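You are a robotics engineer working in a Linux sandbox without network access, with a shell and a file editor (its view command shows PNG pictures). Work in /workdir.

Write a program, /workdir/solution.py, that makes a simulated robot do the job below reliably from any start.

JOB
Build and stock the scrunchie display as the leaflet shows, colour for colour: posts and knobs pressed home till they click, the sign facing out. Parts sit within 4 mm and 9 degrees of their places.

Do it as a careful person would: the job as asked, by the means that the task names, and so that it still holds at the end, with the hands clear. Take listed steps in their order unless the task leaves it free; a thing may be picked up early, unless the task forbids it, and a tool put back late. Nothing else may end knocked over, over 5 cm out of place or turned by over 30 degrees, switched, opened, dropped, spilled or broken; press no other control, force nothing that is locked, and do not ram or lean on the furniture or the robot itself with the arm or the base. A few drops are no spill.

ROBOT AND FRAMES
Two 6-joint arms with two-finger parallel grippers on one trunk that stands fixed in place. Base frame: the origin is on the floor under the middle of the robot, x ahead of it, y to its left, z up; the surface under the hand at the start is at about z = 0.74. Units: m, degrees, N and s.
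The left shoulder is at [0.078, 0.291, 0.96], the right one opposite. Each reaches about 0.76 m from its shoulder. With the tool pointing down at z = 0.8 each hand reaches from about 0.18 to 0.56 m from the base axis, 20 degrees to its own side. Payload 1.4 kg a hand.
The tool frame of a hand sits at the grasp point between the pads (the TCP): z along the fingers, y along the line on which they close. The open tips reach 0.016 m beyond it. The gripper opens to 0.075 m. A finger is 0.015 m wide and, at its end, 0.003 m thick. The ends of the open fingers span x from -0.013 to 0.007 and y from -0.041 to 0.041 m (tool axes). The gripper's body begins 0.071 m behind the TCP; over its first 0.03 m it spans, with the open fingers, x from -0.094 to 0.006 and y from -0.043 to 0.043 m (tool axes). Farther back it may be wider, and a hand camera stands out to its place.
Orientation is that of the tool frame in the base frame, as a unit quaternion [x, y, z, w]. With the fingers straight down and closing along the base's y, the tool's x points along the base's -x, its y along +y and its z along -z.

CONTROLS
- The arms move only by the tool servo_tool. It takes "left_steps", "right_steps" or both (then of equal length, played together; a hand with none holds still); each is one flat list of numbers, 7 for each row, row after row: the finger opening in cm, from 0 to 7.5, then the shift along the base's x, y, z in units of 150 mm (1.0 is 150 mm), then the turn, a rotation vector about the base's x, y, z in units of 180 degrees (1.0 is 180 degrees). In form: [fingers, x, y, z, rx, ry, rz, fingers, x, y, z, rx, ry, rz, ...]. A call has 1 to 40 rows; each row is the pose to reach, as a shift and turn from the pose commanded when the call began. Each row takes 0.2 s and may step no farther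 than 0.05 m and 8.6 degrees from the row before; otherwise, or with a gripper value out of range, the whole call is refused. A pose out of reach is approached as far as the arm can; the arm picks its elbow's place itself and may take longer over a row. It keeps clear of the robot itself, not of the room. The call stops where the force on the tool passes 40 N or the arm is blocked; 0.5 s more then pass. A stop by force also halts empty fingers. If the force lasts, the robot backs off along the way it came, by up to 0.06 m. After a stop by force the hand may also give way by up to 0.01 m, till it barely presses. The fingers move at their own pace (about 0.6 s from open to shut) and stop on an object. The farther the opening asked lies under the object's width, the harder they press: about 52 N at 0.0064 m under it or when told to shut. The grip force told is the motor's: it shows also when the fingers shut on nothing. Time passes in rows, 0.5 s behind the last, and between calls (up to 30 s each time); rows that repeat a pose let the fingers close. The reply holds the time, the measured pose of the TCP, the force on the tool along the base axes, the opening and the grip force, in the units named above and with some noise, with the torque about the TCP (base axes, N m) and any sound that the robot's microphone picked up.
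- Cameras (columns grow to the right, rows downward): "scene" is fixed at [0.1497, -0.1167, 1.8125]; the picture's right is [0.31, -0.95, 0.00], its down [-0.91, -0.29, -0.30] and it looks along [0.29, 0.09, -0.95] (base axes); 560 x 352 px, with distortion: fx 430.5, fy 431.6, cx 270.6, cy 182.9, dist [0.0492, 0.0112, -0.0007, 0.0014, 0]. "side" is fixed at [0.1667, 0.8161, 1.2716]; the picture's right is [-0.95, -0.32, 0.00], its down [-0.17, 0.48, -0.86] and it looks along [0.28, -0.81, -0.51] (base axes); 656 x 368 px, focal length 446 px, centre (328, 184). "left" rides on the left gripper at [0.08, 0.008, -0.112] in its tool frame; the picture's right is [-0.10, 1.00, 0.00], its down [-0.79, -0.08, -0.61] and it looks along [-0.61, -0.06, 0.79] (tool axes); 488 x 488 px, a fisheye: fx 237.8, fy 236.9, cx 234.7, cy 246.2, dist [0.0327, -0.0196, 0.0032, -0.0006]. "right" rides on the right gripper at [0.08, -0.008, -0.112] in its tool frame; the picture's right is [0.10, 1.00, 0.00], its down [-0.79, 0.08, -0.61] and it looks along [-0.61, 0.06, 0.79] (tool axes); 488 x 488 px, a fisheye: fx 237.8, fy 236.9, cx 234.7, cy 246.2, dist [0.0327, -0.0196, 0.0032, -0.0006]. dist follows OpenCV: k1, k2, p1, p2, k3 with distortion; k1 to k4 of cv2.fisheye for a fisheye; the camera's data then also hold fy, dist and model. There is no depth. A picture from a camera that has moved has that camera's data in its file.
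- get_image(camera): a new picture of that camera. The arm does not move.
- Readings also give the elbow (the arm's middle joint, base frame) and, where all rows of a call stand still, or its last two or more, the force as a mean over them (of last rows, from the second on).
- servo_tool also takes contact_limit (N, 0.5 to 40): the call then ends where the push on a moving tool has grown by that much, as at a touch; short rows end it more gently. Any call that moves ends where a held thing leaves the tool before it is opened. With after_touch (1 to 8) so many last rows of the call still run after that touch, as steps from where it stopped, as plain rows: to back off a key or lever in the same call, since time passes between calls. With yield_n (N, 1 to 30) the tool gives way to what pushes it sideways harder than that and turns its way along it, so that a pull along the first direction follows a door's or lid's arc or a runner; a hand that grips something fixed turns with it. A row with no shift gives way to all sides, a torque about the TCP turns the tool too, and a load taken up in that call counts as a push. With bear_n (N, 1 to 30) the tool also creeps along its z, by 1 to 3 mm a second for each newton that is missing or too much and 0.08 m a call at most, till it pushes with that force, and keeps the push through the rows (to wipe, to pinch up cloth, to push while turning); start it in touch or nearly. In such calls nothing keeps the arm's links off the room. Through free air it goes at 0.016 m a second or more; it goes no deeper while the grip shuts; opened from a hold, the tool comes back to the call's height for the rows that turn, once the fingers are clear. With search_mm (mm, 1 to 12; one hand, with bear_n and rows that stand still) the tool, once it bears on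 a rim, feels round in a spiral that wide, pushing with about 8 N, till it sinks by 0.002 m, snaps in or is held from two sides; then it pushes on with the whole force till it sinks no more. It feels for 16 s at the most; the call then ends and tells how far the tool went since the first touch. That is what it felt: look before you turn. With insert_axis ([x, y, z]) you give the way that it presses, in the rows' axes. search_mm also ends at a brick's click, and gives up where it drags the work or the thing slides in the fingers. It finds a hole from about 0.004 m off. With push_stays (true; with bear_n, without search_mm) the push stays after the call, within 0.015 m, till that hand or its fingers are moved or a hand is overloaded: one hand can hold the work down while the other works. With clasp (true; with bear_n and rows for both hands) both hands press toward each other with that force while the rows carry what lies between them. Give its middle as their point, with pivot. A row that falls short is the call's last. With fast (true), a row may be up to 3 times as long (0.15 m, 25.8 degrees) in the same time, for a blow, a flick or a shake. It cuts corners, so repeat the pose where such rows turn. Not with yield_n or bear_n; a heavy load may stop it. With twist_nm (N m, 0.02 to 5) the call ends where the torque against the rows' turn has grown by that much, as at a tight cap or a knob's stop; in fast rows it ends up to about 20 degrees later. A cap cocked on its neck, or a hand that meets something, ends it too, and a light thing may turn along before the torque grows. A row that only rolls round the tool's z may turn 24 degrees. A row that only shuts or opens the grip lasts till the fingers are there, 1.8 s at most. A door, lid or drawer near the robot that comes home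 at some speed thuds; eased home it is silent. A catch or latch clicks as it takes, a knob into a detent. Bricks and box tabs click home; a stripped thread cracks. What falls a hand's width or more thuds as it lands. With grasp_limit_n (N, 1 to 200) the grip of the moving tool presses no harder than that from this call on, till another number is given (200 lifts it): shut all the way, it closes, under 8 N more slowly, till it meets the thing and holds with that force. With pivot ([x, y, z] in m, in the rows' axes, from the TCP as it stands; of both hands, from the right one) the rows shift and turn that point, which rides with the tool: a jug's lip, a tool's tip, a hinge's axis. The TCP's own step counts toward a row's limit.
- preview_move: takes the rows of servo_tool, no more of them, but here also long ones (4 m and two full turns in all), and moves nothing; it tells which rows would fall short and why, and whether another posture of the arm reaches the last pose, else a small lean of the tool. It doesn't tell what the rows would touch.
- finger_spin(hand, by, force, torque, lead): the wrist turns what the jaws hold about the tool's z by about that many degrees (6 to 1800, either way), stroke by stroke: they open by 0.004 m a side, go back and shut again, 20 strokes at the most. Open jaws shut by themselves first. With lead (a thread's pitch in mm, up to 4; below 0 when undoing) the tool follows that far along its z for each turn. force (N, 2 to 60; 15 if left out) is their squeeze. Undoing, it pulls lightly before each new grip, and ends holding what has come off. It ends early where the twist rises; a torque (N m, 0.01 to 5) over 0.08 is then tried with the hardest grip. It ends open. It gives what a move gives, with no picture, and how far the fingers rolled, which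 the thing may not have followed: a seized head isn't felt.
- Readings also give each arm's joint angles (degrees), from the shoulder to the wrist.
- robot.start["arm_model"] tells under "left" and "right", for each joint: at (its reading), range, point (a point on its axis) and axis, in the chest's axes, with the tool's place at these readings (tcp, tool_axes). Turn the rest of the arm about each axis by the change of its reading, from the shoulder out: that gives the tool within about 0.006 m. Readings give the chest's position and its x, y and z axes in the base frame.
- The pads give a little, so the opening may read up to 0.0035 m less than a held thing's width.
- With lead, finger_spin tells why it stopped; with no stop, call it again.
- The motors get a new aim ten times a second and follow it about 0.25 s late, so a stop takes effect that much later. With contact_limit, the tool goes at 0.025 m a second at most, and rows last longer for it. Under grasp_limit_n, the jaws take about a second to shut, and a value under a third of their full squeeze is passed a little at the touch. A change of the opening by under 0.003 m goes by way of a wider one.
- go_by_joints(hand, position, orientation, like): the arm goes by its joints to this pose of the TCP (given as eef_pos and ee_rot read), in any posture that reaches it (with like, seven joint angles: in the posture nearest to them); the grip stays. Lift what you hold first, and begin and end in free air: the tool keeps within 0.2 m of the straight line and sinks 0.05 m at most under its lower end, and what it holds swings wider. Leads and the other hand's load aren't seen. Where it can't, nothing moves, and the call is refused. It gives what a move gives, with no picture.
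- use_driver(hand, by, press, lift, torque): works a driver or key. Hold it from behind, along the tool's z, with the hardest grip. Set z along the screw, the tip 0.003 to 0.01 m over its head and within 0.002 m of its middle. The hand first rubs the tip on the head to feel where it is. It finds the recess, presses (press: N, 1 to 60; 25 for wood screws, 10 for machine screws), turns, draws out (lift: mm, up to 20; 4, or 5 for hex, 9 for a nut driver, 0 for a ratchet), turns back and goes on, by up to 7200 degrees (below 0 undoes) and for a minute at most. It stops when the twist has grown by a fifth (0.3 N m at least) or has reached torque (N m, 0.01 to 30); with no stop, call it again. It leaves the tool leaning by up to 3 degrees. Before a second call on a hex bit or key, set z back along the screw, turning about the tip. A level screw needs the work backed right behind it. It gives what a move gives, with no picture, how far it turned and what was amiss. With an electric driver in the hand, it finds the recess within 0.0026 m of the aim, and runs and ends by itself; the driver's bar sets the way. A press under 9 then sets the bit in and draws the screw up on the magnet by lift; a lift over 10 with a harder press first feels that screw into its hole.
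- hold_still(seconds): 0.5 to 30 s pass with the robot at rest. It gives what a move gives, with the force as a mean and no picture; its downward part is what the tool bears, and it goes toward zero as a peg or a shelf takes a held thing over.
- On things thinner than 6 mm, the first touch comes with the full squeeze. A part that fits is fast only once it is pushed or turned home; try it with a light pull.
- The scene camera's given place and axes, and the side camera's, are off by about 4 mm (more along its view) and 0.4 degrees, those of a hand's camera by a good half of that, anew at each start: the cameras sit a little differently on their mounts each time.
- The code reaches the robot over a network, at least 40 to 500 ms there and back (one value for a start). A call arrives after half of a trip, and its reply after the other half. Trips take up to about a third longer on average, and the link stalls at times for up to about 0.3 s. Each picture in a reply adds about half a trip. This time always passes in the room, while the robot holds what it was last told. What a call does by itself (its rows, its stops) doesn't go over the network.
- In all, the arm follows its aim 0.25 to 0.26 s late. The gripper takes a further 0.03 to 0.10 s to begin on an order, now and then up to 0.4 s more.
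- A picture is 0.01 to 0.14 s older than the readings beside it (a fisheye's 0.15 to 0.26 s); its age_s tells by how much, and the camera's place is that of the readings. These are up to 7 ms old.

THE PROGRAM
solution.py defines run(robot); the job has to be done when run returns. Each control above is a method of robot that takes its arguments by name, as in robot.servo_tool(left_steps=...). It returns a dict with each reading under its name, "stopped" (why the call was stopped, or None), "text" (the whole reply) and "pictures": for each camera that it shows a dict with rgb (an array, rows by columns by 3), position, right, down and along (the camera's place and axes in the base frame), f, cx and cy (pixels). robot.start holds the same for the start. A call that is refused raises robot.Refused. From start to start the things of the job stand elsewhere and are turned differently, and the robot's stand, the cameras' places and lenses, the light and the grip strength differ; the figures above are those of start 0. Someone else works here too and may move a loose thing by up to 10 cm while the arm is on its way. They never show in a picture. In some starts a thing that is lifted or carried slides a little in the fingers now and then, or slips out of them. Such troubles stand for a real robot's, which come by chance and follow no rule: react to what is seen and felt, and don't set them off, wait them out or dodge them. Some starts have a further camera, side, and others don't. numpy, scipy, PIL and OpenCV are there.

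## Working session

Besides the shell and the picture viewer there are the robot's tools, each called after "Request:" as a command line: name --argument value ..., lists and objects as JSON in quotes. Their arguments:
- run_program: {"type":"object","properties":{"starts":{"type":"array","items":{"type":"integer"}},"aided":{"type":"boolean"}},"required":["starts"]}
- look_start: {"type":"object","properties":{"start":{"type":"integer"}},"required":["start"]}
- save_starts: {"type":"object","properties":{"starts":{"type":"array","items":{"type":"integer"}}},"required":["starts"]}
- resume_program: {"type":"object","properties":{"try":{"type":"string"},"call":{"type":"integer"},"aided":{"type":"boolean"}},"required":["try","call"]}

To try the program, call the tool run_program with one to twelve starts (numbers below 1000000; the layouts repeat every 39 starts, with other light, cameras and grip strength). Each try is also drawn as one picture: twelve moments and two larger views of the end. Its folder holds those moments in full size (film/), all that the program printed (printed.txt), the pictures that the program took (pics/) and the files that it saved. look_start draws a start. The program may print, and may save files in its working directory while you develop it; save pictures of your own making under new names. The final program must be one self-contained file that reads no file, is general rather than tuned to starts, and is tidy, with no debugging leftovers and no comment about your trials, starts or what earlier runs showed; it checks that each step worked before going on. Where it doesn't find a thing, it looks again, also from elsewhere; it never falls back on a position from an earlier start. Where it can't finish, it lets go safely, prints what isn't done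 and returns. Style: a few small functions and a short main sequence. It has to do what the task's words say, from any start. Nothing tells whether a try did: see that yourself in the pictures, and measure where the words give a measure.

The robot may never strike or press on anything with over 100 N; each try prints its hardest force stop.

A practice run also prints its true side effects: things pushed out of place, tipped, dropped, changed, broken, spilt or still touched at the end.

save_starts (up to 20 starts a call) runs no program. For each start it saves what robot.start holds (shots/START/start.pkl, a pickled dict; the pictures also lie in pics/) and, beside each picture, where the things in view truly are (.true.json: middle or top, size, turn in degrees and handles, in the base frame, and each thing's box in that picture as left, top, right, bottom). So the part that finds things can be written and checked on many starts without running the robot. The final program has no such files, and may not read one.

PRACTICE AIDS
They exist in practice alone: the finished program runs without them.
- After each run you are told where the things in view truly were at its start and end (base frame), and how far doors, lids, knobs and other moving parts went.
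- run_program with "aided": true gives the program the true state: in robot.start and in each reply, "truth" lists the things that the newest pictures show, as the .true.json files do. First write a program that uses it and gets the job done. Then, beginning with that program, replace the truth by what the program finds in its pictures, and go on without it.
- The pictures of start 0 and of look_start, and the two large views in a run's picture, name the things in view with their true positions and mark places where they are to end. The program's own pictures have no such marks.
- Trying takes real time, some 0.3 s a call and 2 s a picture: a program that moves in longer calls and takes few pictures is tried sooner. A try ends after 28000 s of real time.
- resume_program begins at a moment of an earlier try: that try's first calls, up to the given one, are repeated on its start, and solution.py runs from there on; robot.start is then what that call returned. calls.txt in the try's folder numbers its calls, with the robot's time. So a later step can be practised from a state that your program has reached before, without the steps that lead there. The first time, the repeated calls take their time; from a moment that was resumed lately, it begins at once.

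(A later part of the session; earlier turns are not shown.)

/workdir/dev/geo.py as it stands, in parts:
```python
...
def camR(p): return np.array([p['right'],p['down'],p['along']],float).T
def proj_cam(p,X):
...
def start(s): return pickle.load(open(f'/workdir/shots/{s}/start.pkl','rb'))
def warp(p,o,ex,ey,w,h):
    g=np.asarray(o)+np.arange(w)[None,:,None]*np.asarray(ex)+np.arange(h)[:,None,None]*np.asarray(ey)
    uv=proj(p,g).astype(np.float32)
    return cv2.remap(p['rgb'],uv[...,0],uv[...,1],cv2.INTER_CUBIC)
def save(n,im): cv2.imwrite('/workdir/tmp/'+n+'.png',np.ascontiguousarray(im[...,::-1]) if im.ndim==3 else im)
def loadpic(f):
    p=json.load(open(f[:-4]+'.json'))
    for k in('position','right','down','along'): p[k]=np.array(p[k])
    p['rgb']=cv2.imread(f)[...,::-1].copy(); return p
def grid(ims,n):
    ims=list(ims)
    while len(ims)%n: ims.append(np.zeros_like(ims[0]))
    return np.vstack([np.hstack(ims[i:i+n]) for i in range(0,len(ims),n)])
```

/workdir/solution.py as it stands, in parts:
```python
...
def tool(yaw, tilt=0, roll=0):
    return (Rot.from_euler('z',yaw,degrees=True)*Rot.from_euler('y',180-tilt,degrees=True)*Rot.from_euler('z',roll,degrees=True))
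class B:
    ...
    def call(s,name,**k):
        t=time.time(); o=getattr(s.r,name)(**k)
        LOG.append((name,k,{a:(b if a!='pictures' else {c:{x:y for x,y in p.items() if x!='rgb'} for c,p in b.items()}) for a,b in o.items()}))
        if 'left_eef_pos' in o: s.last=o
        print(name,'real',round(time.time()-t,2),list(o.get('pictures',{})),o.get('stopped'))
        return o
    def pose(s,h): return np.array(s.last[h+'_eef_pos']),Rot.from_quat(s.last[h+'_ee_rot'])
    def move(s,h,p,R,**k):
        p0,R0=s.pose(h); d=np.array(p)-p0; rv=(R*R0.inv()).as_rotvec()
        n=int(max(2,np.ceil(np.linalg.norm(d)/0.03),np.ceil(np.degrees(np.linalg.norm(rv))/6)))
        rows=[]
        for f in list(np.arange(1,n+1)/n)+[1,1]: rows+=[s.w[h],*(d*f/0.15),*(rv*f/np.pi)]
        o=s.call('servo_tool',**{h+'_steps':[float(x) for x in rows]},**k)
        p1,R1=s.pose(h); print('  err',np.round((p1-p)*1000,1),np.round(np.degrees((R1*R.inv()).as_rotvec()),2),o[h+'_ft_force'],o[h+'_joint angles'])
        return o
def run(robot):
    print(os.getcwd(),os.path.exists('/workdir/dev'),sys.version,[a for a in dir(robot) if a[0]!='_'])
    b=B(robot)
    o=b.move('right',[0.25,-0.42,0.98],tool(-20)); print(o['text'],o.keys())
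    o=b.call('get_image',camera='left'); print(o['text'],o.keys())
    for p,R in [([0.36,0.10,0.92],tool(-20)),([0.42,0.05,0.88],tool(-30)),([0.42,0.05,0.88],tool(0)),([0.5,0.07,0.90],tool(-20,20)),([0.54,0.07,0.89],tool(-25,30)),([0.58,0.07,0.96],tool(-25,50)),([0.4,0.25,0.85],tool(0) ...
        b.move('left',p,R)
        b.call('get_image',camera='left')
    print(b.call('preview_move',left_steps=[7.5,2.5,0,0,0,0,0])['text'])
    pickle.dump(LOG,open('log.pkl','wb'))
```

View /workdir/tmp/a.png

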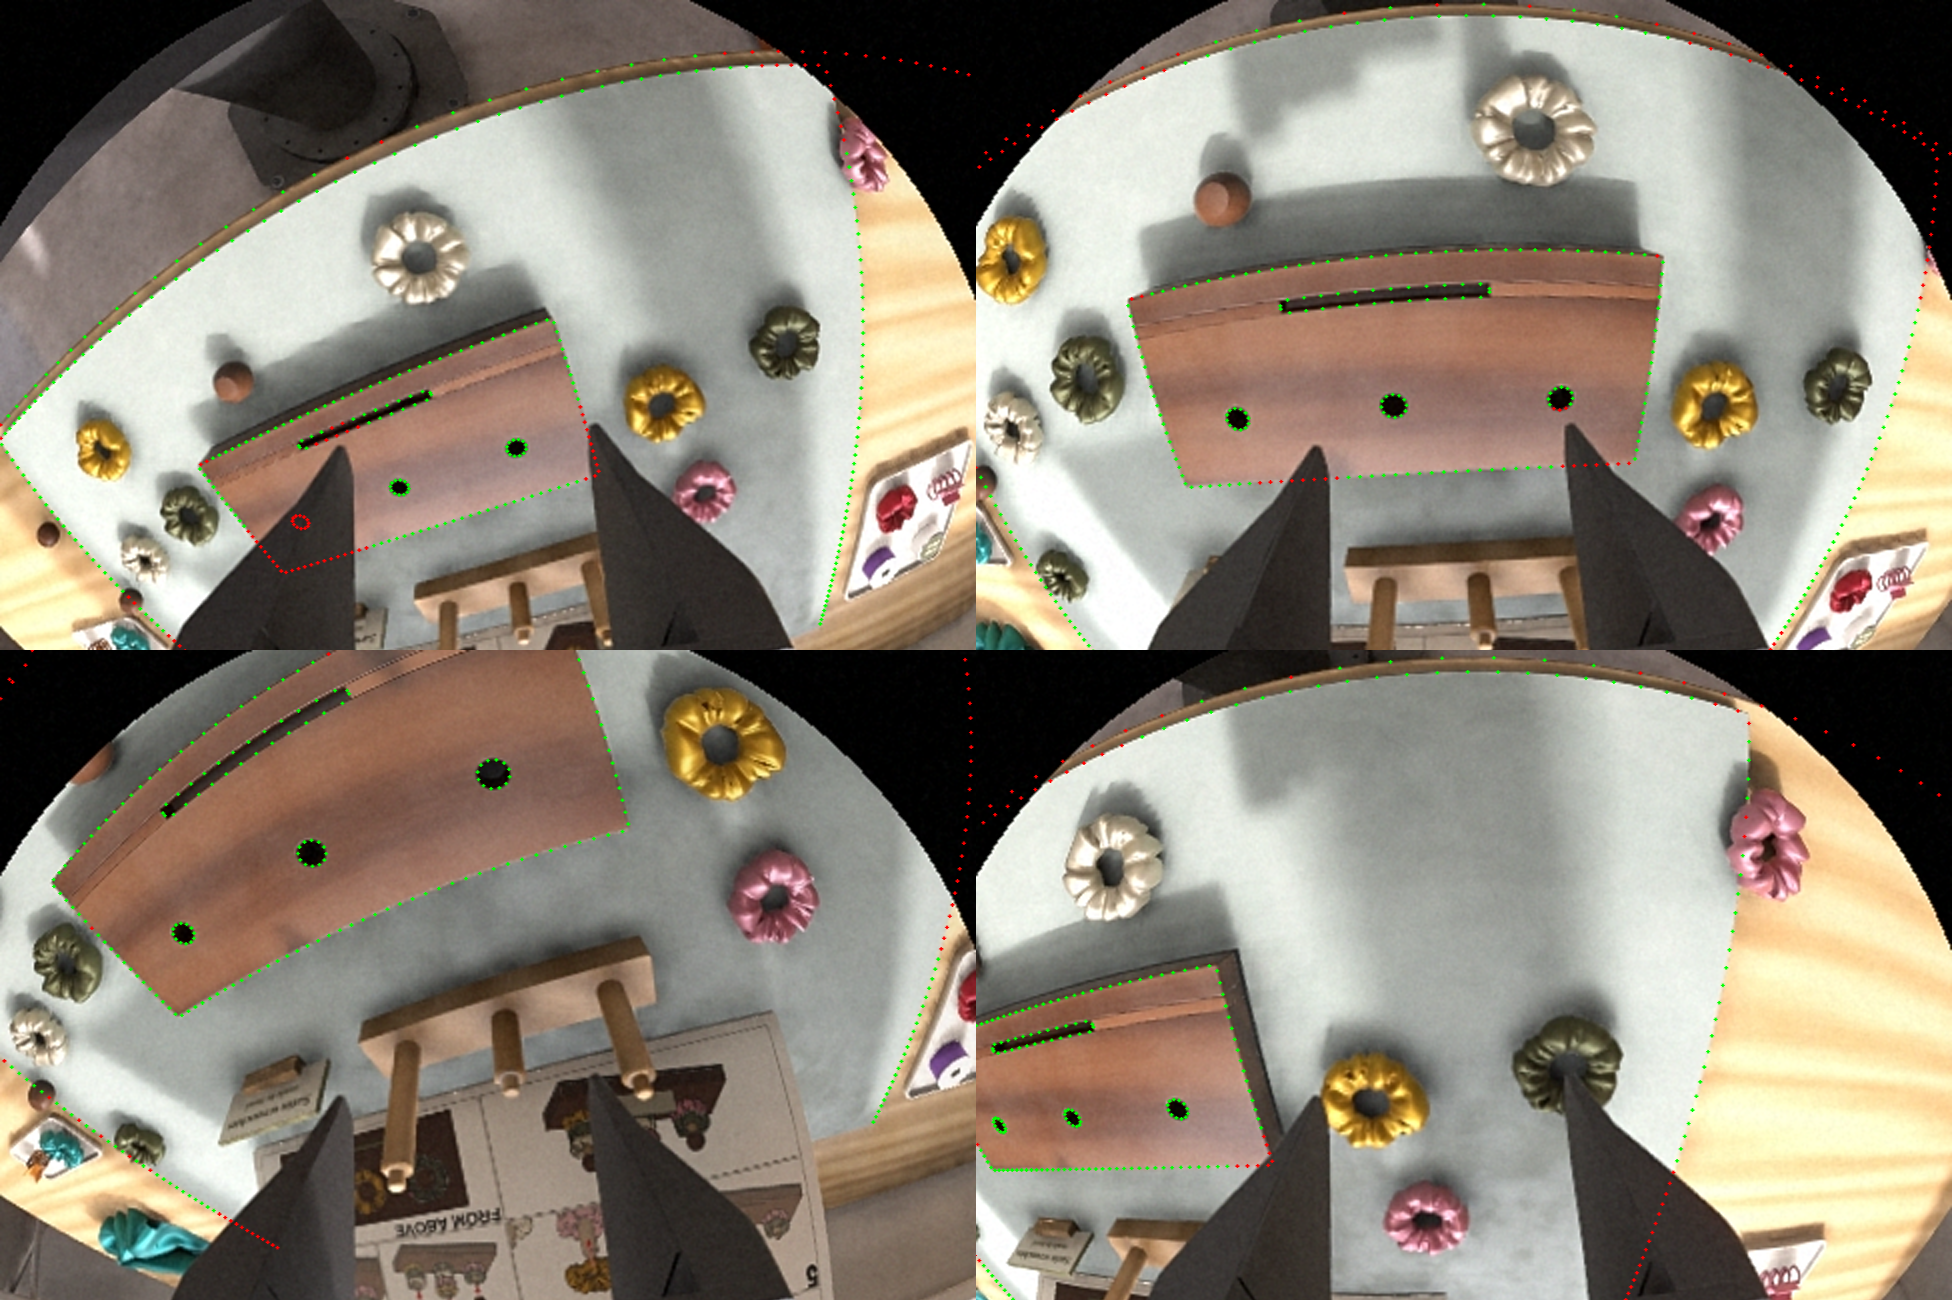

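```bash
cd /workdir/dev; cat > kin.py <<'E'
from geo import *
def rz(a): c,s=np.cos(a),np.sin(a); return np.array([[c,-s,0],[s,c,0],[0,0,1]])
def ry(a): c,s=np.cos(a),np.sin(a); return np.array([[c,0,s],[0,1,0],[-s,0,c]])
def rx(a): c,s=np.cos(a),np.sin(a); return np.array([[1,0,0],[0,c,-s],[0,s,c]])
def fk(h,q):
    """returns tcp,R,points,axes; q 6 angles in degrees"""
    s=1 if h=='left' else -1; q=np.radians(q)
    p=np.array([0.06,0.3*s,0.96]); R=rz(-s*q[0]); P=[p]; A=[np.array([0,0,-s])]
    p=p+R@[0.02,0,0]; P.append(p); A.append(R[:,1]); R=R@ry(q[1])
    p=p+R@[0,0,0.264]; P.append(p); A.append(R[:,1]); R=R@ry(q[2])
    p=p+R@[-0.06,0,0.245]; P.append(p); A.append(R[:,1]); R=R@ry(q[3])
    p=p+R@[0,0,0.074]; P.append(p); A.append(-s*R[:,0]); R=R@rx(-s*(q[4]-np.pi/2))
    P.append(p); A.append(-s*R[:,2]); R=R@rz(-s*q[5])
    return p+R@[0.044,0,0.1663],R,np.array(P),np.array(A)
def q6(o,h): q=o[h+'_joint angles']; return np.array(q[:2]+q[3:])
if __name__=='__main__':
    LOG=pickle.load(open('../runs/004_start28/log.pkl','rb'))
    for n,k,o in LOG:
        if 'left_eef_pos' in o:
            for h in('left','right'):
                p,R,P,A=fk(h,q6(o,h)); print(h,np.round((p-o[h+'_eef_pos'])*1000,1),np.round(np.degrees((Rot.from_matrix(R)*Rot.from_quat(o[h+'_ee_rot']).inv()).as_rotvec()),2),end='   ')
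            print()
    X=np.array([[0.2,6.5,-2.6,1.01,1.49,3.64],[0.7,6.4,-3.6,1.36,1.24,3.77],[1.1,6.3,-4.2,1.34,1.16,3.78],[.5,5,-4.6,1.42,1.31,3.44],[-.5,3.6,-6.1,.11,2.1,3.28],[-.2,3.4,-7.4,-.44,2.55,3.05],[-.5,1.9,-2.3,.35,1.34,3.4],[-1.6,1.8,-2.5,.08,1.47,3.6],[2.5,8.4,-6.5,1.9,.76,3.8]])
    Q=[q6(o,'left') for n,k,o in LOG if n=='servo_tool']; del Q[6]
    J=[]
    for q in Q:
        p,R,P,A=fk('left',q)
        j=np.vstack([np.cross(A,p-P).T*1000*np.pi/180,A.T])
        m=np.zeros((6,6)); m[:3,:3]=R; m[3:,3:]=R
        sag=j[:,1:4]*np.array([np.hypot(*(p-P[i])[:2]) for i in(1,2,3)])
        J.append(np.c_[j,m,sag])
    J=np.vstack(J); w=np.tile([1/.2]*3+[1/.07]*3,len(Q))
    for pri in([3]*6+[2]*3+[.3]*3+[1e-3]*3,[3]*6+[2]*3+[.3]*3+[3]*3,[3]*6+[5]*3+[3]*3+[1e-3]*3,[3]*6+[5]*3+[3]*3+[3]*3):
        v=np.linalg.lstsq(np.vstack([J*w[:,None],np.diag(1/np.array(pri))]),np.r_[X.ravel()*w,np.zeros(len(pri))],rcond=None)[0]
        print(np.round(v,2)); print(np.round((X.ravel()-J@v).reshape(-1,6),2))
E
export OMP_NUM_THREADS=1 OPENBLAS_NUM_THREADS=1; python3 kin.py
```

```text
left [-0.1  0.1  0. ] [ 0.01 -0.01 -0.01]   right [ 0.1  0.2 -0.1] [0.02 0.06 0.01]   
left [-0.   0.3  0.1] [-0.08 -0.01 -0.02]   right [ 0.   0.3 -0.1] [0.02 0.06 0.01]   
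left [-0.   0.   0.1] [-0.08  0.03  0.07]   right [ 0.   0.3 -0.2] [0.02 0.06 0.01]   
left [ 0.  -0.5  0.3] [-0.06 -0.08 -0.04]   right [0.3 0.1 0.1] [-0.03 -0.03  0.01]   
left [-0.1  0.   0.5] [-0.06 -0.02 -0.01]   right [0.3 0.2 0. ] [-0.03 -0.03  0.11]   
left [ 0.1  0.1 -0.2] [ 0.02 -0.02  0.04]   right [0.2 0.2 0. ] [-0.03 -0.03  0.11]   
left [ 0.2 -0.  -0.1] [ 0.   -0.01  0.03]   right [0.2 0.2 0. ] [-0.03 -0.03  0.11]   
left [-0.2  0.1 -0.2] [ 0.09 -0.03 -0.06]   right [-0.  -0.1 -0.1] [-0.01  0.08  0.01]   
left [ 0.1 -0.2  0.1] [-0.03 -0.03  0.05]   right [-0.1  0.  -0.1] [-0.01  0.08  0.01]   
left [ 0.  -0.2 -0.3] [ 0.02  0.08 -0.01]   right [-0.5  0.  -0.4] [-0.01  0.08  0.01]   
[-0.29  0.96 -1.    2.28  0.53  3.22 -3.54  2.54  3.01  0.29 -0.41 -0.08  0.    0.    0.  ]
[[-0.22  1.67 -0.46 -0.19  0.1   0.05]
 [ 0.24  1.77 -0.15  0.13 -0.09  0.19]
 [ 1.42  1.13  0.57  0.12 -0.2   0.19]
 [ 0.54 -1.66  0.4   0.02  0.11 -0.14]
 [-0.94 -1.47  0.03  0.07  0.25 -0.19]
 [-0.99 -1.06 -0.46  0.08  0.31 -0.21]
 [ 0.93 -2.12  1.23 -0.11 -0.42 -0.19]
 [-0.12 -1.03 -0.58 -0.21 -0.35  0.02]
 [ 1.76  2.24 -1.02  0.34 -0.17  0.21]]
[-0.32  0.14 -0.95  2.18  0.55  3.2  -3.94  2.14  4.84  0.28 -0.24 -0.07  1.08  0.67  2.94]
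[[ 0.3   1.39 -0.35 -0.07  0.24  0.05]
 [ 0.45  1.68 -0.37  0.17 -0.03  0.19]
 [ 1.39  1.21  0.36  0.09 -0.2   0.19]
 [ 0.37 -1.76  0.2   0.07  0.07 -0.14]
 [-1.18 -1.44  0.3  -0.    0.15 -0.2 ]
 [-0.79 -1.14  0.28 -0.1   0.05 -0.23]
 [ 0.71 -2.    0.97 -0.11 -0.31 -0.19]
 [-0.43 -0.84 -0.56 -0.25 -0.14  0.02]
 [ 1.55  2.56 -1.16  0.29 -0.18  0.21]]
[-0.29  0.96 -1.01  2.34  0.54  1.49 -3.7   1.17  3.09  0.31 -0.45 -1.81  0.    0.    0.  ]
[[-0.23  1.62 -0.46 -0.2   0.11  0.05]
 [ 0.24  1.76 -0.15  0.13 -0.09  0.19]
 [ 1.44  1.13  0.57  0.12 -0.21  0.19]
 [ 0.52 -1.72  0.4   0.01  0.12 -0.14]
 [-0.95 -1.47  0.03  0.08  0.25 -0.19]
 [-0.99 -1.02 -0.46  0.08  0.3  -0.21]
 [ 0.92 -2.11  1.24 -0.11 -0.42 -0.19]
 [-0.13 -1.01 -0.58 -0.2  -0.36  0.02]
 [ 1.79  2.23 -1.02  0.34 -0.17  0.21]]
[-0.32  0.13 -0.97  2.23  0.57  1.53 -4.08  0.78  4.99  0.3  -0.27 -1.74  1.09  0.69  3.03]
[[ 0.3   1.34 -0.33 -0.08  0.25  0.05]
 [ 0.45  1.67 -0.37  0.17 -0.03  0.19]
 [ 1.41  1.22  0.35  0.1  -0.2   0.19]
 [ 0.35 -1.81  0.2   0.06  0.08 -0.14]
 [-1.2  -1.43  0.3  -0.    0.14 -0.2 ]
 [-0.8  -1.11  0.29 -0.1   0.03 -0.23]
 [ 0.69 -1.99  0.98 -0.11 -0.31 -0.19]
 [-0.45 -0.82 -0.54 -0.24 -0.14  0.02]
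 [ 1.57  2.55 -1.17  0.3  -0.18  0.21]]
```

```bash
cd /workdir; python3 - <<'E'
s=open('solution.py').read()
head=s[:s.index('def run(robot)')]
open('dev/basic.py','w').write(head)
open('solution.py','w').write('''import sys; sys.path.insert(0,'/workdir/dev')
from basic import *
def run(robot):
    b=B(robot)
    b.move('right',[0.25,-0.42,0.98],tool(-20))
    b.move('left',[0.33,0.22,0.83],tool(0))
    for w in (7.5,5.0,2.5,0):
        b.w['left']=w; o=b.call('servo_tool',left_steps=[w,0,0,0,0,0,0]*3); print(o['left_width'],o['left_finger_force'],o['time'])
        b.call('get_image',camera='left')
    b.w['left']=7.5
    b.move('left',[0.33,0.22,0.88],tool(0))
    b.move('right',[0.33,-0.05,0.85],tool(0))
    b.call('get_image',camera='right'); b.call('get_image',camera='left')
    b.move('right',[0.33,-0.2,0.9],tool(0)); b.move('right',[0.33,0.0,0.85],tool(85))
    b.call('get_image',camera='right')
    b.move('right',[0.25,-0.42,0.98],tool(-20))
    b.move('left',[0.45,0.10,0.90],tool(-20,20))
    def step(d,n=1,hold=1):
        p0,R0=b.pose('left'); rows=[]
        for f in list(np.arange(1,n+1)/n)+[1]*hold: rows+=[7.5,*(np.array(d)*f/150),0,0,0]
        o=b.call('servo_tool',left_steps=[float(x) for x in rows]); p1,R1=b.pose('left')
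        print('   step',d,np.round((p1-p0)*1000,1),np.round(np.degrees((R1*R0.inv()).as_rotvec()),2),o.get('left_mean force'),o['left_ft_force'],o['left_torque'],o['left_joint angles'],o['time'])
    step([0,0,0])
    for ax in range(3):
        for v in (2,2,2,2,-2,-2,-2,-2,-2,-2,4):
            d=[0,0,0]; d[ax]=v; step(d)
    pickle.dump(LOG,open('log.pkl','wb'))
''')
E
```

```text
(no output)
```

Request:
run_program --starts '[7]'

```text
start 7: the program ran to its end; ended at 63 s after 53 calls; force stops 0; side effects: none; picture: runs/005_start7/film.png
truly, at the start (base frame, m): display plinth middle [0.422, -0.02, 0.766], turned -90.0 degrees; pink sample scrunchie middle [0.382, 0.369, 0.75], turned -128.0 degrees; green sample scrunchie middle [0.441, -0.409, 0.75], turned -126.0 degrees; green sample scrunchie middle [0.271, -0.078, 0.762], turned -34.0 degrees; cream sample scrunchie middle [0.535, -0.31, 0.762], turned 15.0 degrees; pink sample scrunchie middle [0.581, 0.334, 0.762], turned 162.0 degrees; gold sample scrunchie middle [0.477, -0.215, 0.762], turned -68.0 degrees; gold sample scrunchie middle [0.472, 0.354, 0.757], turned 70.0 degrees; green sample scrunchie middle [0.309, -0.425, 0.75], turned -66.0 degrees; cream sample scrunchie middle [0.56, 0.217, 0.762], turned 179.0 degrees; name sign middle [0.567, -0.145, 0.778], turned -90.0 degrees; short post middle [0.567, 0.02, 0.79], turned -90.0 degrees; post knob middle [0.311, -0.222, 0.764], turned 177.0 degrees; tall post middle [0.567, -0.04, 0.81], turned -90.0 degrees; post knob middle [0.625, -0.268, 0.764], turned 17.0 degrees; medium post middle [0.567, 0.08, 0.8], turned -90.0 degrees
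truly, at the end (base frame, m): display plinth middle [0.422, -0.02, 0.766], turned -90.0 degrees; pink sample scrunchie middle [0.382, 0.369, 0.75], turned -128.0 degrees; green sample scrunchie middle [0.441, -0.409, 0.75], turned -126.0 degrees; green sample scrunchie middle [0.271, -0.078, 0.762], turned -34.0 degrees; cream sample scrunchie middle [0.535, -0.31, 0.762], turned 15.0 degrees; pink sample scrunchie middle [0.581, 0.334, 0.762], turned 162.0 degrees; gold sample scrunchie middle [0.477, -0.215, 0.762], turned -68.0 degrees; gold sample scrunchie middle [0.472, 0.354, 0.757], turned 70.0 degrees; green sample scrunchie middle [0.309, -0.425, 0.75], turned -66.0 degrees; cream sample scrunchie middle [0.56, 0.217, 0.762], turned 179.0 degrees; name sign middle [0.567, -0.145, 0.778], turned -90.0 degrees; short post middle [0.567, 0.02, 0.79], turned -90.0 degrees; post knob middle [0.311, -0.222, 0.764], turned 177.0 degrees; tall post middle [0.567, -0.04, 0.81], turned -90.0 degrees; post knob middle [0.625, -0.268, 0.764], turned 17.0 degrees; medium post middle [0.567, 0.08, 0.8], turned -90.0 degrees
] None [-1.2, 1.0, -0.4] [0.02, 0.01, -0.05] [27.4, 28.9, 0.0, 85.9, 45.1, 92.3, 6.9] 49.5
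servo_tool real 0.85 [] None
   step [0, -2, 0] [ 0.8 -3.   1.1] [-0.11 -0.12 -0.15] None [-0.9, 0.4, -0.7] [-0.01, -0.01, -0.05] [27.7, 29.2, 0.0, 85.4, 45.3, 92.3, 7.2] 50.5
servo_tool real 0.86 [] None
   step [0, -2, 0] [ 0.9 -1.9  0.1] [-0.02 -0.11  0.  ] None [-1.5, 0.9, -0.1] [-0.01, 0.01, -0.05] [27.8, 29.5, 0.0, 84.9, 45.3, 92.3, 7.4] 51.5
servo_tool real 0.63 [] None
   step [0, 4, 0] [ 0.5  1.9 -0.3] [-0.04  0.01  0.22] None [1.3, -0.8, 0.0] [-0.01, 0.0, -0.03] [27.6, 29.4, 0.0, 85.0, 45.3, 92.3, 7.3] 52.5
servo_tool real 0.62 [] None
   step [0, 0, 2] [-0.5  0.3 -0.1] [0.04 0.24 0.01] None [0.2, -0.6, -0.9] [0.01, -0.01, 0.01] [27.6, 29.4, 0.0, 85.0, 45.5, 92.3, 7.3] 53.4
servo_tool real 1.28 [] None
   step [0, 0, 2] [-1.4  0.5  0.1] [0.28 0.29 0.03] None [-1.3, -0.1, -0.3] [-0.03, 0.0, 0.01] [27.6, 29.4, 0.0, 84.9, 45.9, 92.3, 7.3] 54.4
servo_tool real 0.92 [] None
   step [0, 0, 2] [ 0.5 -0.3  1.9] [-0.02 -0.11  0.  ] None [1.6, -0.1, -0.5] [-0.03, -0.01, 0.0] [27.6, 29.4, 0.0, 84.5, 46.3, 92.3, 7.3] 55.4
servo_tool real 1.02 [] None
   step [0, 0, 2] [-0.8  1.3  0.2] [0.06 0.35 0.01] None [-3.3, 1.6, -1.2] [0.01, -0.02, 0.02] [27.5, 29.4, 0.0, 84.4, 46.7, 92.3, 7.2] 56.4
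servo_tool real 0.7 [] None
   step [0, 0, -2] [ 0.  -0.8  0.1] [-0.   -0.13 -0.13] None [0.9, -0.6, -0.7] [-0.05, -0.01, 0.02] [27.6, 29.4, 0.0, 84.4, 46.7, 92.3, 7.3] 57.4
servo_tool real 0.8 [] None
   step [0, 0, -2] [ 1.1 -0.4  0. ] [-0.06 -0.22  0.12] None [0.4, -0.6, -0.3] [0.0, 0.04, 0.02] [27.5, 29.4, 0.0, 84.4, 46.4, 92.3, 7.2] 58.3
servo_tool real 0.82 [] None
   step [0, 0, -2] [-0.8  0.6 -2.4] [ 0.02  0.11 -0.  ] None [0.8, 0.6, 0.3] [0.01, 0.02, 0.0] [27.5, 29.4, 0.0, 85.0, 45.9, 92.3, 7.2] 59.3
servo_tool real 1.62 [] None
   step [0, 0, -2] [ 0.4 -0.1 -0.9] [-0.04 -0.22  0.01] None [0.1, -1.5, -0.1] [0.0, 0.01, 0.0] [27.5, 29.4, 0.0, 85.3, 45.4, 92.3, 7.2] 60.3
servo_tool real 0.97 [] None
   step [0, 0, -2] [ 0.6 -0.4 -1.3] [-0.13 -0.09 -0.02] None [0.9, -0.7, 0.8] [-0.02, 0.05, 0.0] [27.6, 29.4, 0.0, 85.5, 45.0, 92.3, 7.2] 61.3
servo_tool real 0.88 [] None
   step [0, 0, -2] [-0.8  0.4 -1.9] [ 0.04  0.11 -0.11] None [-0.3, -0.5, 0.4] [0.02, 0.01, -0.01] [27.6, 29.4, 0.0, 86.1, 44.6, 92.3, 7.2] 62.2
servo_tool real 0.96 [] None
   step [0, 0, 4] [-0.8  0.2  0.7] [0.13 0.09 0.02] None [-1.2, 0.8, -0.7] [-0.03, -0.01, 0.01] [27.5, 29.4, 0.0, 85.8, 45.1, 92.3, 7.2] 63.2
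```

```bash
cd /workdir; grep -v '^servo_tool\|^get_image' runs/005_start7/printed.txt | cut -c1-190 | head -50; cd dev; python3 -c "
from geo import *
fs=sorted(glob.glob('../runs/005_start7/pics/*left.png'))[1:]+sorted(glob.glob('../runs/005_start7/pics/*right.png'))[1:]
print(fs)
save('a',grid([loadpic(f)['rgb'] for f in fs],4))
"
```

```text
  err [ 0.6  0.6 -0.8] [ 0.25  0.07 -0.04] [-0.3, 1.3, -0.6] [-30.2, -0.7, 0.0, 105.5, 75.4, 89.9, -10.2]
  err [-0.9  1.6  1.9] [ 0.    0.11 -0.23] [-1.8, 1.4, 0.0] [14.1, 20.1, 0.0, 116.3, 43.8, 90.0, 13.8]
0.075 0.1 7.0
0.05 0.1 8.4
0.025 0.0 9.9
0.0 45.1 11.4
  err [ 0.1 -0.2 -3.6] [0.11 0.23 0.  ] [3.6, -0.4, -1.5] [14.3, 16.0, 0.0, 110.5, 53.8, 90.0, 14.3]
  err [-1.5 -0.7  2.6] [ 0.11 -0.46  0.11] [-2.4, -1.6, 0.0] [38.6, 32.6, 0.0, 91.9, 55.1, 90.2, 38.6]
  err [ 3.   0.  -4.8] [-0.34  0.34 -0.34] [2.1, 0.3, -0.2] [17.6, 16.3, 0.0, 105.5, 58.6, 90.3, 17.9]
  err [-1.3 -0.2  3.9] [ 0.08 -0.08 -0.11] [-1.1, -1.2, -0.3] [51.6, 41.3, 0.0, 77.1, 61.4, 90.0, -33.3]
  err [-0.8  0.1 -1.5] [-0.13 -0.09  0.55] [-1.2, 1.6, -1.4] [-30.2, -1.2, 0.0, 106.1, 75.0, 90.1, -10.7]
  err [0. 0. 1.] [-0.37  0.07  0.28] [-2.7, 3.3, 0.1] [27.3, 29.4, 0.0, 85.4, 45.2, 92.2, 7.2]
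   step [0, 0, 0] [0.1 0.1 0.1] [0. 0. 0.] [-1.23, 1.12, -0.08] [-1.0, 1.1, 0.1] [0.0, 0.04, 0.01] [27.2, 29.4, 0.0, 85.4, 45.2, 92.2, 7.2] 30.9
   step [2, 0, 0] [ 2.5 -1.2 -0.1] [-0.04 -0.22  0.01] None [-1.4, 0.9, -0.3] [-0.02, 0.0, 0.0] [27.2, 29.8, 0.0, 84.7, 45.3, 92.2, 7.2] 31.9
   step [2, 0, 0] [ 1.6 -0.1  0.7] [-0.13 -0.09 -0.02] None [-2.4, 1.1, -1.2] [-0.02, -0.01, 0.01] [27.2, 30.1, 0.0, 84.2, 45.5, 92.2, 7.1] 32.9
   step [2, 0, 0] [1.5 0.5 0.4] [ 0.09 -0.02  0.13] None [-3.6, 0.2, -1.4] [-0.04, 0.0, 0.08] [27.0, 30.3, 0.0, 83.8, 45.6, 92.2, 7.1] 33.9
   step [2, 0, 0] [ 1.8 -0.7  0.4] [-0.09 -0.12 -0.26] None [-2.5, 0.8, -0.2] [0.0, 0.02, 0.01] [27.0, 30.6, 0.0, 83.2, 45.8, 92.2, 6.9] 34.8
   step [-2, 0, 0] [-0.4 -0.2 -0.1] [0. 0. 0.] None [0.8, -0.5, 0.0] [-0.01, -0.01, 0.01] [27.1, 30.6, 0.0, 83.3, 45.8, 92.2, 6.9] 35.8
   step [-2, 0, 0] [-2.6  0.5 -2.6] [ 0.32  0.42 -0.07] None [1.0, -0.7, -0.5] [0.0, 0.02, 0.0] [27.2, 30.5, 0.0, 83.9, 45.7, 92.2, 6.9] 36.8
   step [-2, 0, 0] [-1.1 -0.4  0.4] [-0.09  0.02 -0.13] None [1.8, -0.4, -0.2] [-0.02, 0.02, 0.0] [27.3, 30.4, 0.0, 84.0, 45.7, 92.2, 6.9] 37.8
   step [-2, 0, 0] [-3.4  1.  -0.2] [0.15 0.2  0.01] None [1.9, -0.6, -0.4] [-0.03, -0.02, -0.05] [27.4, 29.8, 0.0, 85.0, 45.6, 92.2, 7.0] 38.8
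   step [-2, 0, 0] [-2.   0.7 -0.4] [ 0.04  0.11 -0.11] None [2.5, -0.5, 0.1] [0.01, 0.0, -0.02] [27.4, 29.4, 0.0, 85.6, 45.4, 92.2, 7.0] 39.7
   step [-2, 0, 0] [-2.1 -0.3  0.5] [0. 0. 0.] None [0.9, -0.3, 0.4] [0.03, 0.06, -0.04] [27.5, 29.0, 0.0, 86.2, 45.2, 92.2, 7.1] 40.7
   step [4, 0, 0] [ 3.5 -0.6  2.9] [-0.34 -0.53  0.07] None [-1.6, 1.3, 0.6] [-0.06, 0.05, -0.01] [27.4, 29.1, 0.0, 85.4, 45.3, 92.2, 7.1] 41.7
   step [0, 2, 0] [0.4 0.6 0.1] [-0.02  0.02  0.13] None [-0.6, -0.3, 0.5] [-0.03, 0.04, -0.01] [27.3, 29.0, 0.0, 85.5, 45.3, 92.2, 7.0] 42.7
   step [0, 2, 0] [-0.4  1.5 -0.7] [0.13 0.09 0.02] None [0.7, -0.7, 0.8] [0.01, 0.03, 0.01] [27.2, 29.0, 0.0, 85.6, 45.3, 92.2, 6.9] 43.7
   step [0, 2, 0] [ 0.2  2.2 -1.3] [0.13 0.09 0.02] None [1.1, -0.5, -0.1] [-0.01, 0.04, 0.04] [26.9, 29.0, 0.0, 85.9, 45.2, 92.2, 6.7] 44.6
   step [0, 2, 0] [-0.9  1.7 -1. ] [0.24 0.19 0.14] None [1.4, -0.8, 0.6] [0.0, 0.04, 0.02] [26.8, 28.9, 0.0, 86.3, 45.1, 92.2, 6.5] 45.6
   step [0, -2, 0] [-0.2 -0.5  0. ] [ 0.02 -0.   -0.11] None [-0.2, -0.8, 0.2] [0.02, -0.03, 0.04] [26.9, 28.9, 0.0, 86.3, 45.1, 92.2, 6.5] 46.6
   step [0, -2, 0] [-0.5 -1.   0.3] [-0.11 -0.1  -0.13] None [0.1, -0.3, -0.9] [0.0, -0.02, -0.01] [27.0, 28.9, 0.0, 86.3, 45.1, 92.2, 6.6] 47.6
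   step [0, -2, 0] [ 0.1 -1.2  0.4] [-0.13 -0.09 -0.02] None [-1.1, 0.7, -0.4] [-0.04, 0.02, 0.0] [27.1, 28.9, 0.0, 86.2, 45.1, 92.2, 6.7] 48.6
   step [0, -2, 0] [ 0.  -2.1  0.8] [-0.13 -0.09 -0.02] None [-1.2, 1.0, -0.4] [0.02, 0.01, -0.05] [27.4, 28.9, 0.0, 85.9, 45.1, 92.3, 6.9] 49.5
   step [0, -2, 0] [ 0.8 -3.   1.1] [-0.11 -0.12 -0.15] None [-0.9, 0.4, -0.7] [-0.01, -0.01, -0.05] [27.7, 29.2, 0.0, 85.4, 45.3, 92.3, 7.2] 50.5
   step [0, -2, 0] [ 0.9 -1.9  0.1] [-0.02 -0.11  0.  ] None [-1.5, 0.9, -0.1] [-0.01, 0.01, -0.05] [27.8, 29.5, 0.0, 84.9, 45.3, 92.3, 7.4] 51.5
   step [0, 4, 0] [ 0.5  1.9 -0.3] [-0.04  0.01  0.22] None [1.3, -0.8, 0.0] [-0.01, 0.0, -0.03] [27.6, 29.4, 0.0, 85.0, 45.3, 92.3, 7.3] 52.5
   step [0, 0, 2] [-0.5  0.3 -0.1] [0.04 0.24 0.01] None [0.2, -0.6, -0.9] [0.01, -0.01, 0.01] [27.6, 29.4, 0.0, 85.0, 45.5, 92.3, 7.3] 53.4
   step [0, 0, 2] [-1.4  0.5  0.1] [0.28 0.29 0.03] None [-1.3, -0.1, -0.3] [-0.03, 0.0, 0.01] [27.6, 29.4, 0.0, 84.9, 45.9, 92.3, 7.3] 54.4
   step [0, 0, 2] [ 0.5 -0.3  1.9] [-0.02 -0.11  0.  ] None [1.6, -0.1, -0.5] [-0.03, -0.01, 0.0] [27.6, 29.4, 0.0, 84.5, 46.3, 92.3, 7.3] 55.4
   step [0, 0, 2] [-0.8  1.3  0.2] [0.06 0.35 0.01] None [-3.3, 1.6, -1.2] [0.01, -0.02, 0.02] [27.5, 29.4, 0.0, 84.4, 46.7, 92.3, 7.2] 56.4
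   step [0, 0, -2] [ 0.  -0.8  0.1] [-0.   -0.13 -0.13] None [0.9, -0.6, -0.7] [-0.05, -0.01, 0.02] [27.6, 29.4, 0.0, 84.4, 46.7, 92.3, 7.3] 57.4
   step [0, 0, -2] [ 1.1 -0.4  0. ] [-0.06 -0.22  0.12] None [0.4, -0.6, -0.3] [0.0, 0.04, 0.02] [27.5, 29.4, 0.0, 84.4, 46.4, 92.3, 7.2] 58.3
   step [0, 0, -2] [-0.8  0.6 -2.4] [ 0.02  0.11 -0.  ] None [0.8, 0.6, 0.3] [0.01, 0.02, 0.0] [27.5, 29.4, 0.0, 85.0, 45.9, 92.3, 7.2] 59.3
   step [0, 0, -2] [ 0.4 -0.1 -0.9] [-0.04 -0.22  0.01] None [0.1, -1.5, -0.1] [0.0, 0.01, 0.0] [27.5, 29.4, 0.0, 85.3, 45.4, 92.3, 7.2] 60.3
   step [0, 0, -2] [ 0.6 -0.4 -1.3] [-0.13 -0.09 -0.02] None [0.9, -0.7, 0.8] [-0.02, 0.05, 0.0] [27.6, 29.4, 0.0, 85.5, 45.0, 92.3, 7.2] 61.3
   step [0, 0, -2] [-0.8  0.4 -1.9] [ 0.04  0.11 -0.11] None [-0.3, -0.5, 0.4] [0.02, 0.01, -0.01] [27.6, 29.4, 0.0, 86.1, 44.6, 92.3, 7.2] 62.2
   step [0, 0, 4] [-0.8  0.2  0.7] [0.13 0.09 0.02] None [-1.2, 0.8, -0.7] [-0.03, -0.01, 0.01] [27.5, 29.4, 0.0, 85.8, 45.1, 92.3, 7.2] 63.2
['../runs/005_start7/pics/005_left.png', '../runs/005_start7/pics/007_left.png', '../runs/005_start7/pics/009_left.png', '../runs/005_start7/pics/012_left.png', '../runs/005_start7/pics/017_left.png', '../runs/005_start7/pics/016_right.png', '../runs/005_start7/pics/021_right.png']
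```

View /workdir/tmp/a.png

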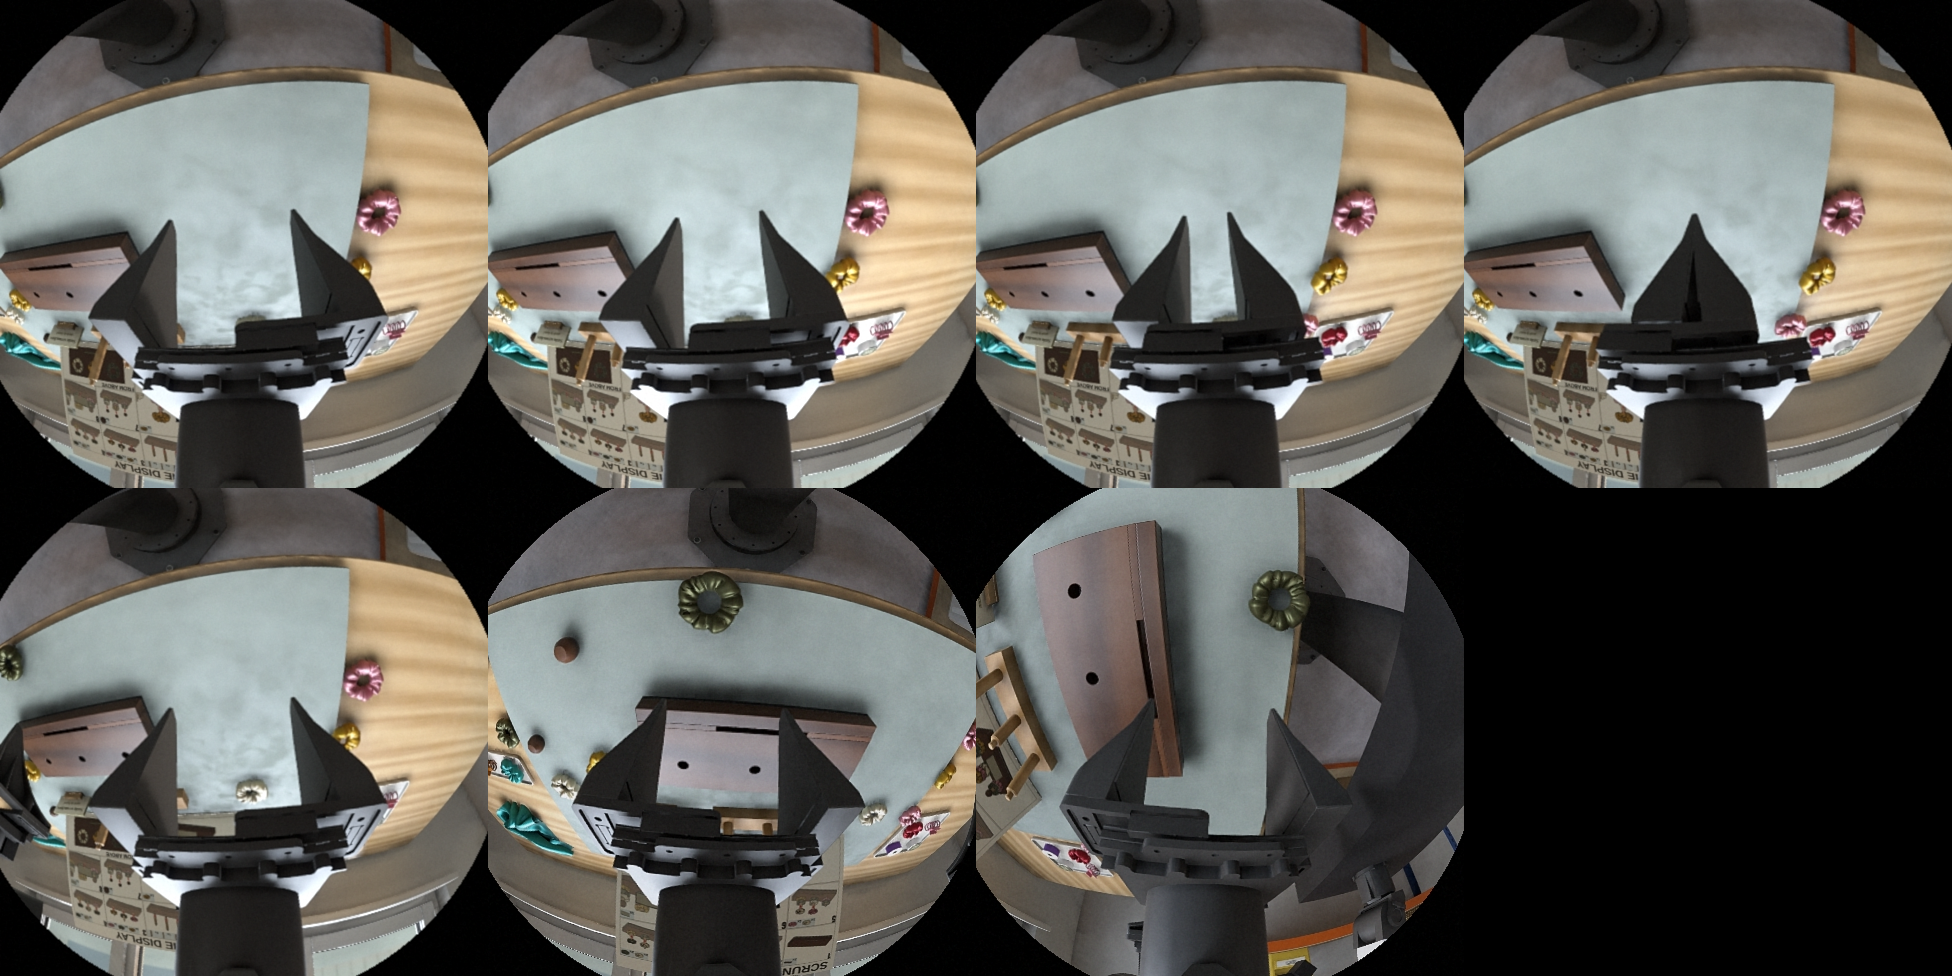

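```bash
cd /workdir/dev; export OMP_NUM_THREADS=1 OPENBLAS_NUM_THREADS=1; cat > t3.py <<'E'
from geo import *
from kin import *
def mount(h):
    s=1 if h=='left' else -1
    d=start(0); p=d['pictures'][h]; R=Rot.from_quat(d[h+'_ee_rot']).as_matrix()
    return R.T@(p['position']-d[h+'_eef_pos']),R.T@camR(p)
for s in range(6):
  d=start(s)
  for h in('left','right'):
    p=d['pictures'][h]; pp,R,_,_=fk(h,q6(d,h)); R=Rot.from_quat(d[h+'_ee_rot']).as_matrix()
    print(s,h,R.T@(p['position']-d[h+'_eef_pos']),np.round(Rot.from_matrix(R.T@camR(p)).as_euler('YZX',degrees=True),2),p['f'],p['cx'],p['cy'],p['dist'])
fs=sorted(glob.glob('../runs/005_start7/pics/*left.png'))[1:5]
ims=[]
for f,w in zip(fs,(.075,.05,.025,0)):
    p=loadpic(f); c,R=mount('left'); z=5
    im=cv2.resize((255*(p['rgb'][195:375,80:400]/255)**0.6).astype(np.uint8),None,fx=z,fy=z,interpolation=cv2.INTER_CUBIC)
    for sg in(-1,1):
        for X in [(0,0,0),(0,0,.016),(.007,0,.016),(0.006,0,-.071),(.006,.035,-.071),(-.094,0,-.071),(-.013,0,0),(.007,0,0)]:
            u=proj_cam(p,(np.array([X[0],sg*(w/2+X[1]),X[2]])-c)@R); cv2.circle(im,(int((u[0]-80+.5)*z),int((u[1]-195+.5)*z)),4,(255,0,0),-1)
    ims.append(im)
save('a',np.vstack([ims[0],ims[2]]))
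ims=[]
for s in (0,28):
    d=start(s); p=d['pictures']['side']; h='left' if p['position'][1]>0 else 'right'; t=np.array(d[h+'_eef_pos']); sg=np.sign(p['position'][1])
    im=warp(p,t+[-0.13,sg*0.04,0.2],[0.0004,0,0],[0,0,-0.0004],750,620); im=(255*(im/255)**0.6).astype(np.uint8)
    for k in range(0,750,25): cv2.line(im,(k,0),(k,8 if (k-325)%125 else 620),(255,255,0),1)
    for k in range(0,620,25): cv2.line(im,(0,k),(8 if k%125 else 750,k),(255,255,0),1)
    ims.append(im)
save('b',np.hstack(ims))
E
python3 t3.py
```

```text
0 left [ 0.0793  0.0074 -0.1123] [-178.8    84.4   141.07] 237.8 234.7 246.2 [ 0.0327 -0.0196  0.0032 -0.0006]
0 right [ 0.0803 -0.0064 -0.1117] [ -1.03  84.39 -36.74] 237.8 234.7 246.2 [ 0.0327 -0.0196  0.0032 -0.0006]
1 left [ 0.0797  0.0079 -0.1127] [179.25  84.39 143.1 ] 237.8 234.7 246.2 [ 0.0327 -0.0196  0.0032 -0.0006]
1 right [ 0.0775 -0.0081 -0.1116] [  0.49  84.38 -38.21] 237.8 234.7 246.2 [ 0.0327 -0.0196  0.0032 -0.0006]
2 left [ 0.0792  0.008  -0.1128] [179.9   84.44 142.39] 237.8 234.7 246.2 [ 0.0327 -0.0196  0.0032 -0.0006]
2 right [ 0.0807 -0.0087 -0.1117] [  0.72  84.43 -38.38] 237.8 234.7 246.2 [ 0.0327 -0.0196  0.0032 -0.0006]
3 left [ 0.0791  0.0078 -0.1126] [-179.88   84.47  142.17] 237.8 234.7 246.2 [ 0.0327 -0.0196  0.0032 -0.0006]
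3 right [ 0.0802 -0.0092 -0.112 ] [  0.09  84.46 -37.8 ] 237.8 234.7 246.2 [ 0.0327 -0.0196  0.0032 -0.0006]
4 left [ 0.0797  0.0083 -0.1125] [179.35  84.39 142.96] 237.8 234.7 246.2 [ 0.0327 -0.0196  0.0032 -0.0006]
4 right [ 0.079  -0.0091 -0.1117] [  0.67  84.4  -38.38] 237.8 234.7 246.2 [ 0.0327 -0.0196  0.0032 -0.0006]
5 left [ 0.0794  0.0078 -0.1127] [-179.38   84.33  141.6 ] 237.8 234.7 246.2 [ 0.0327 -0.0196  0.0032 -0.0006]
5 right [ 0.0811 -0.0081 -0.1117] [ -0.48  84.47 -37.26] 237.8 234.7 246.2 [ 0.0327 -0.0196  0.0032 -0.0006]
```

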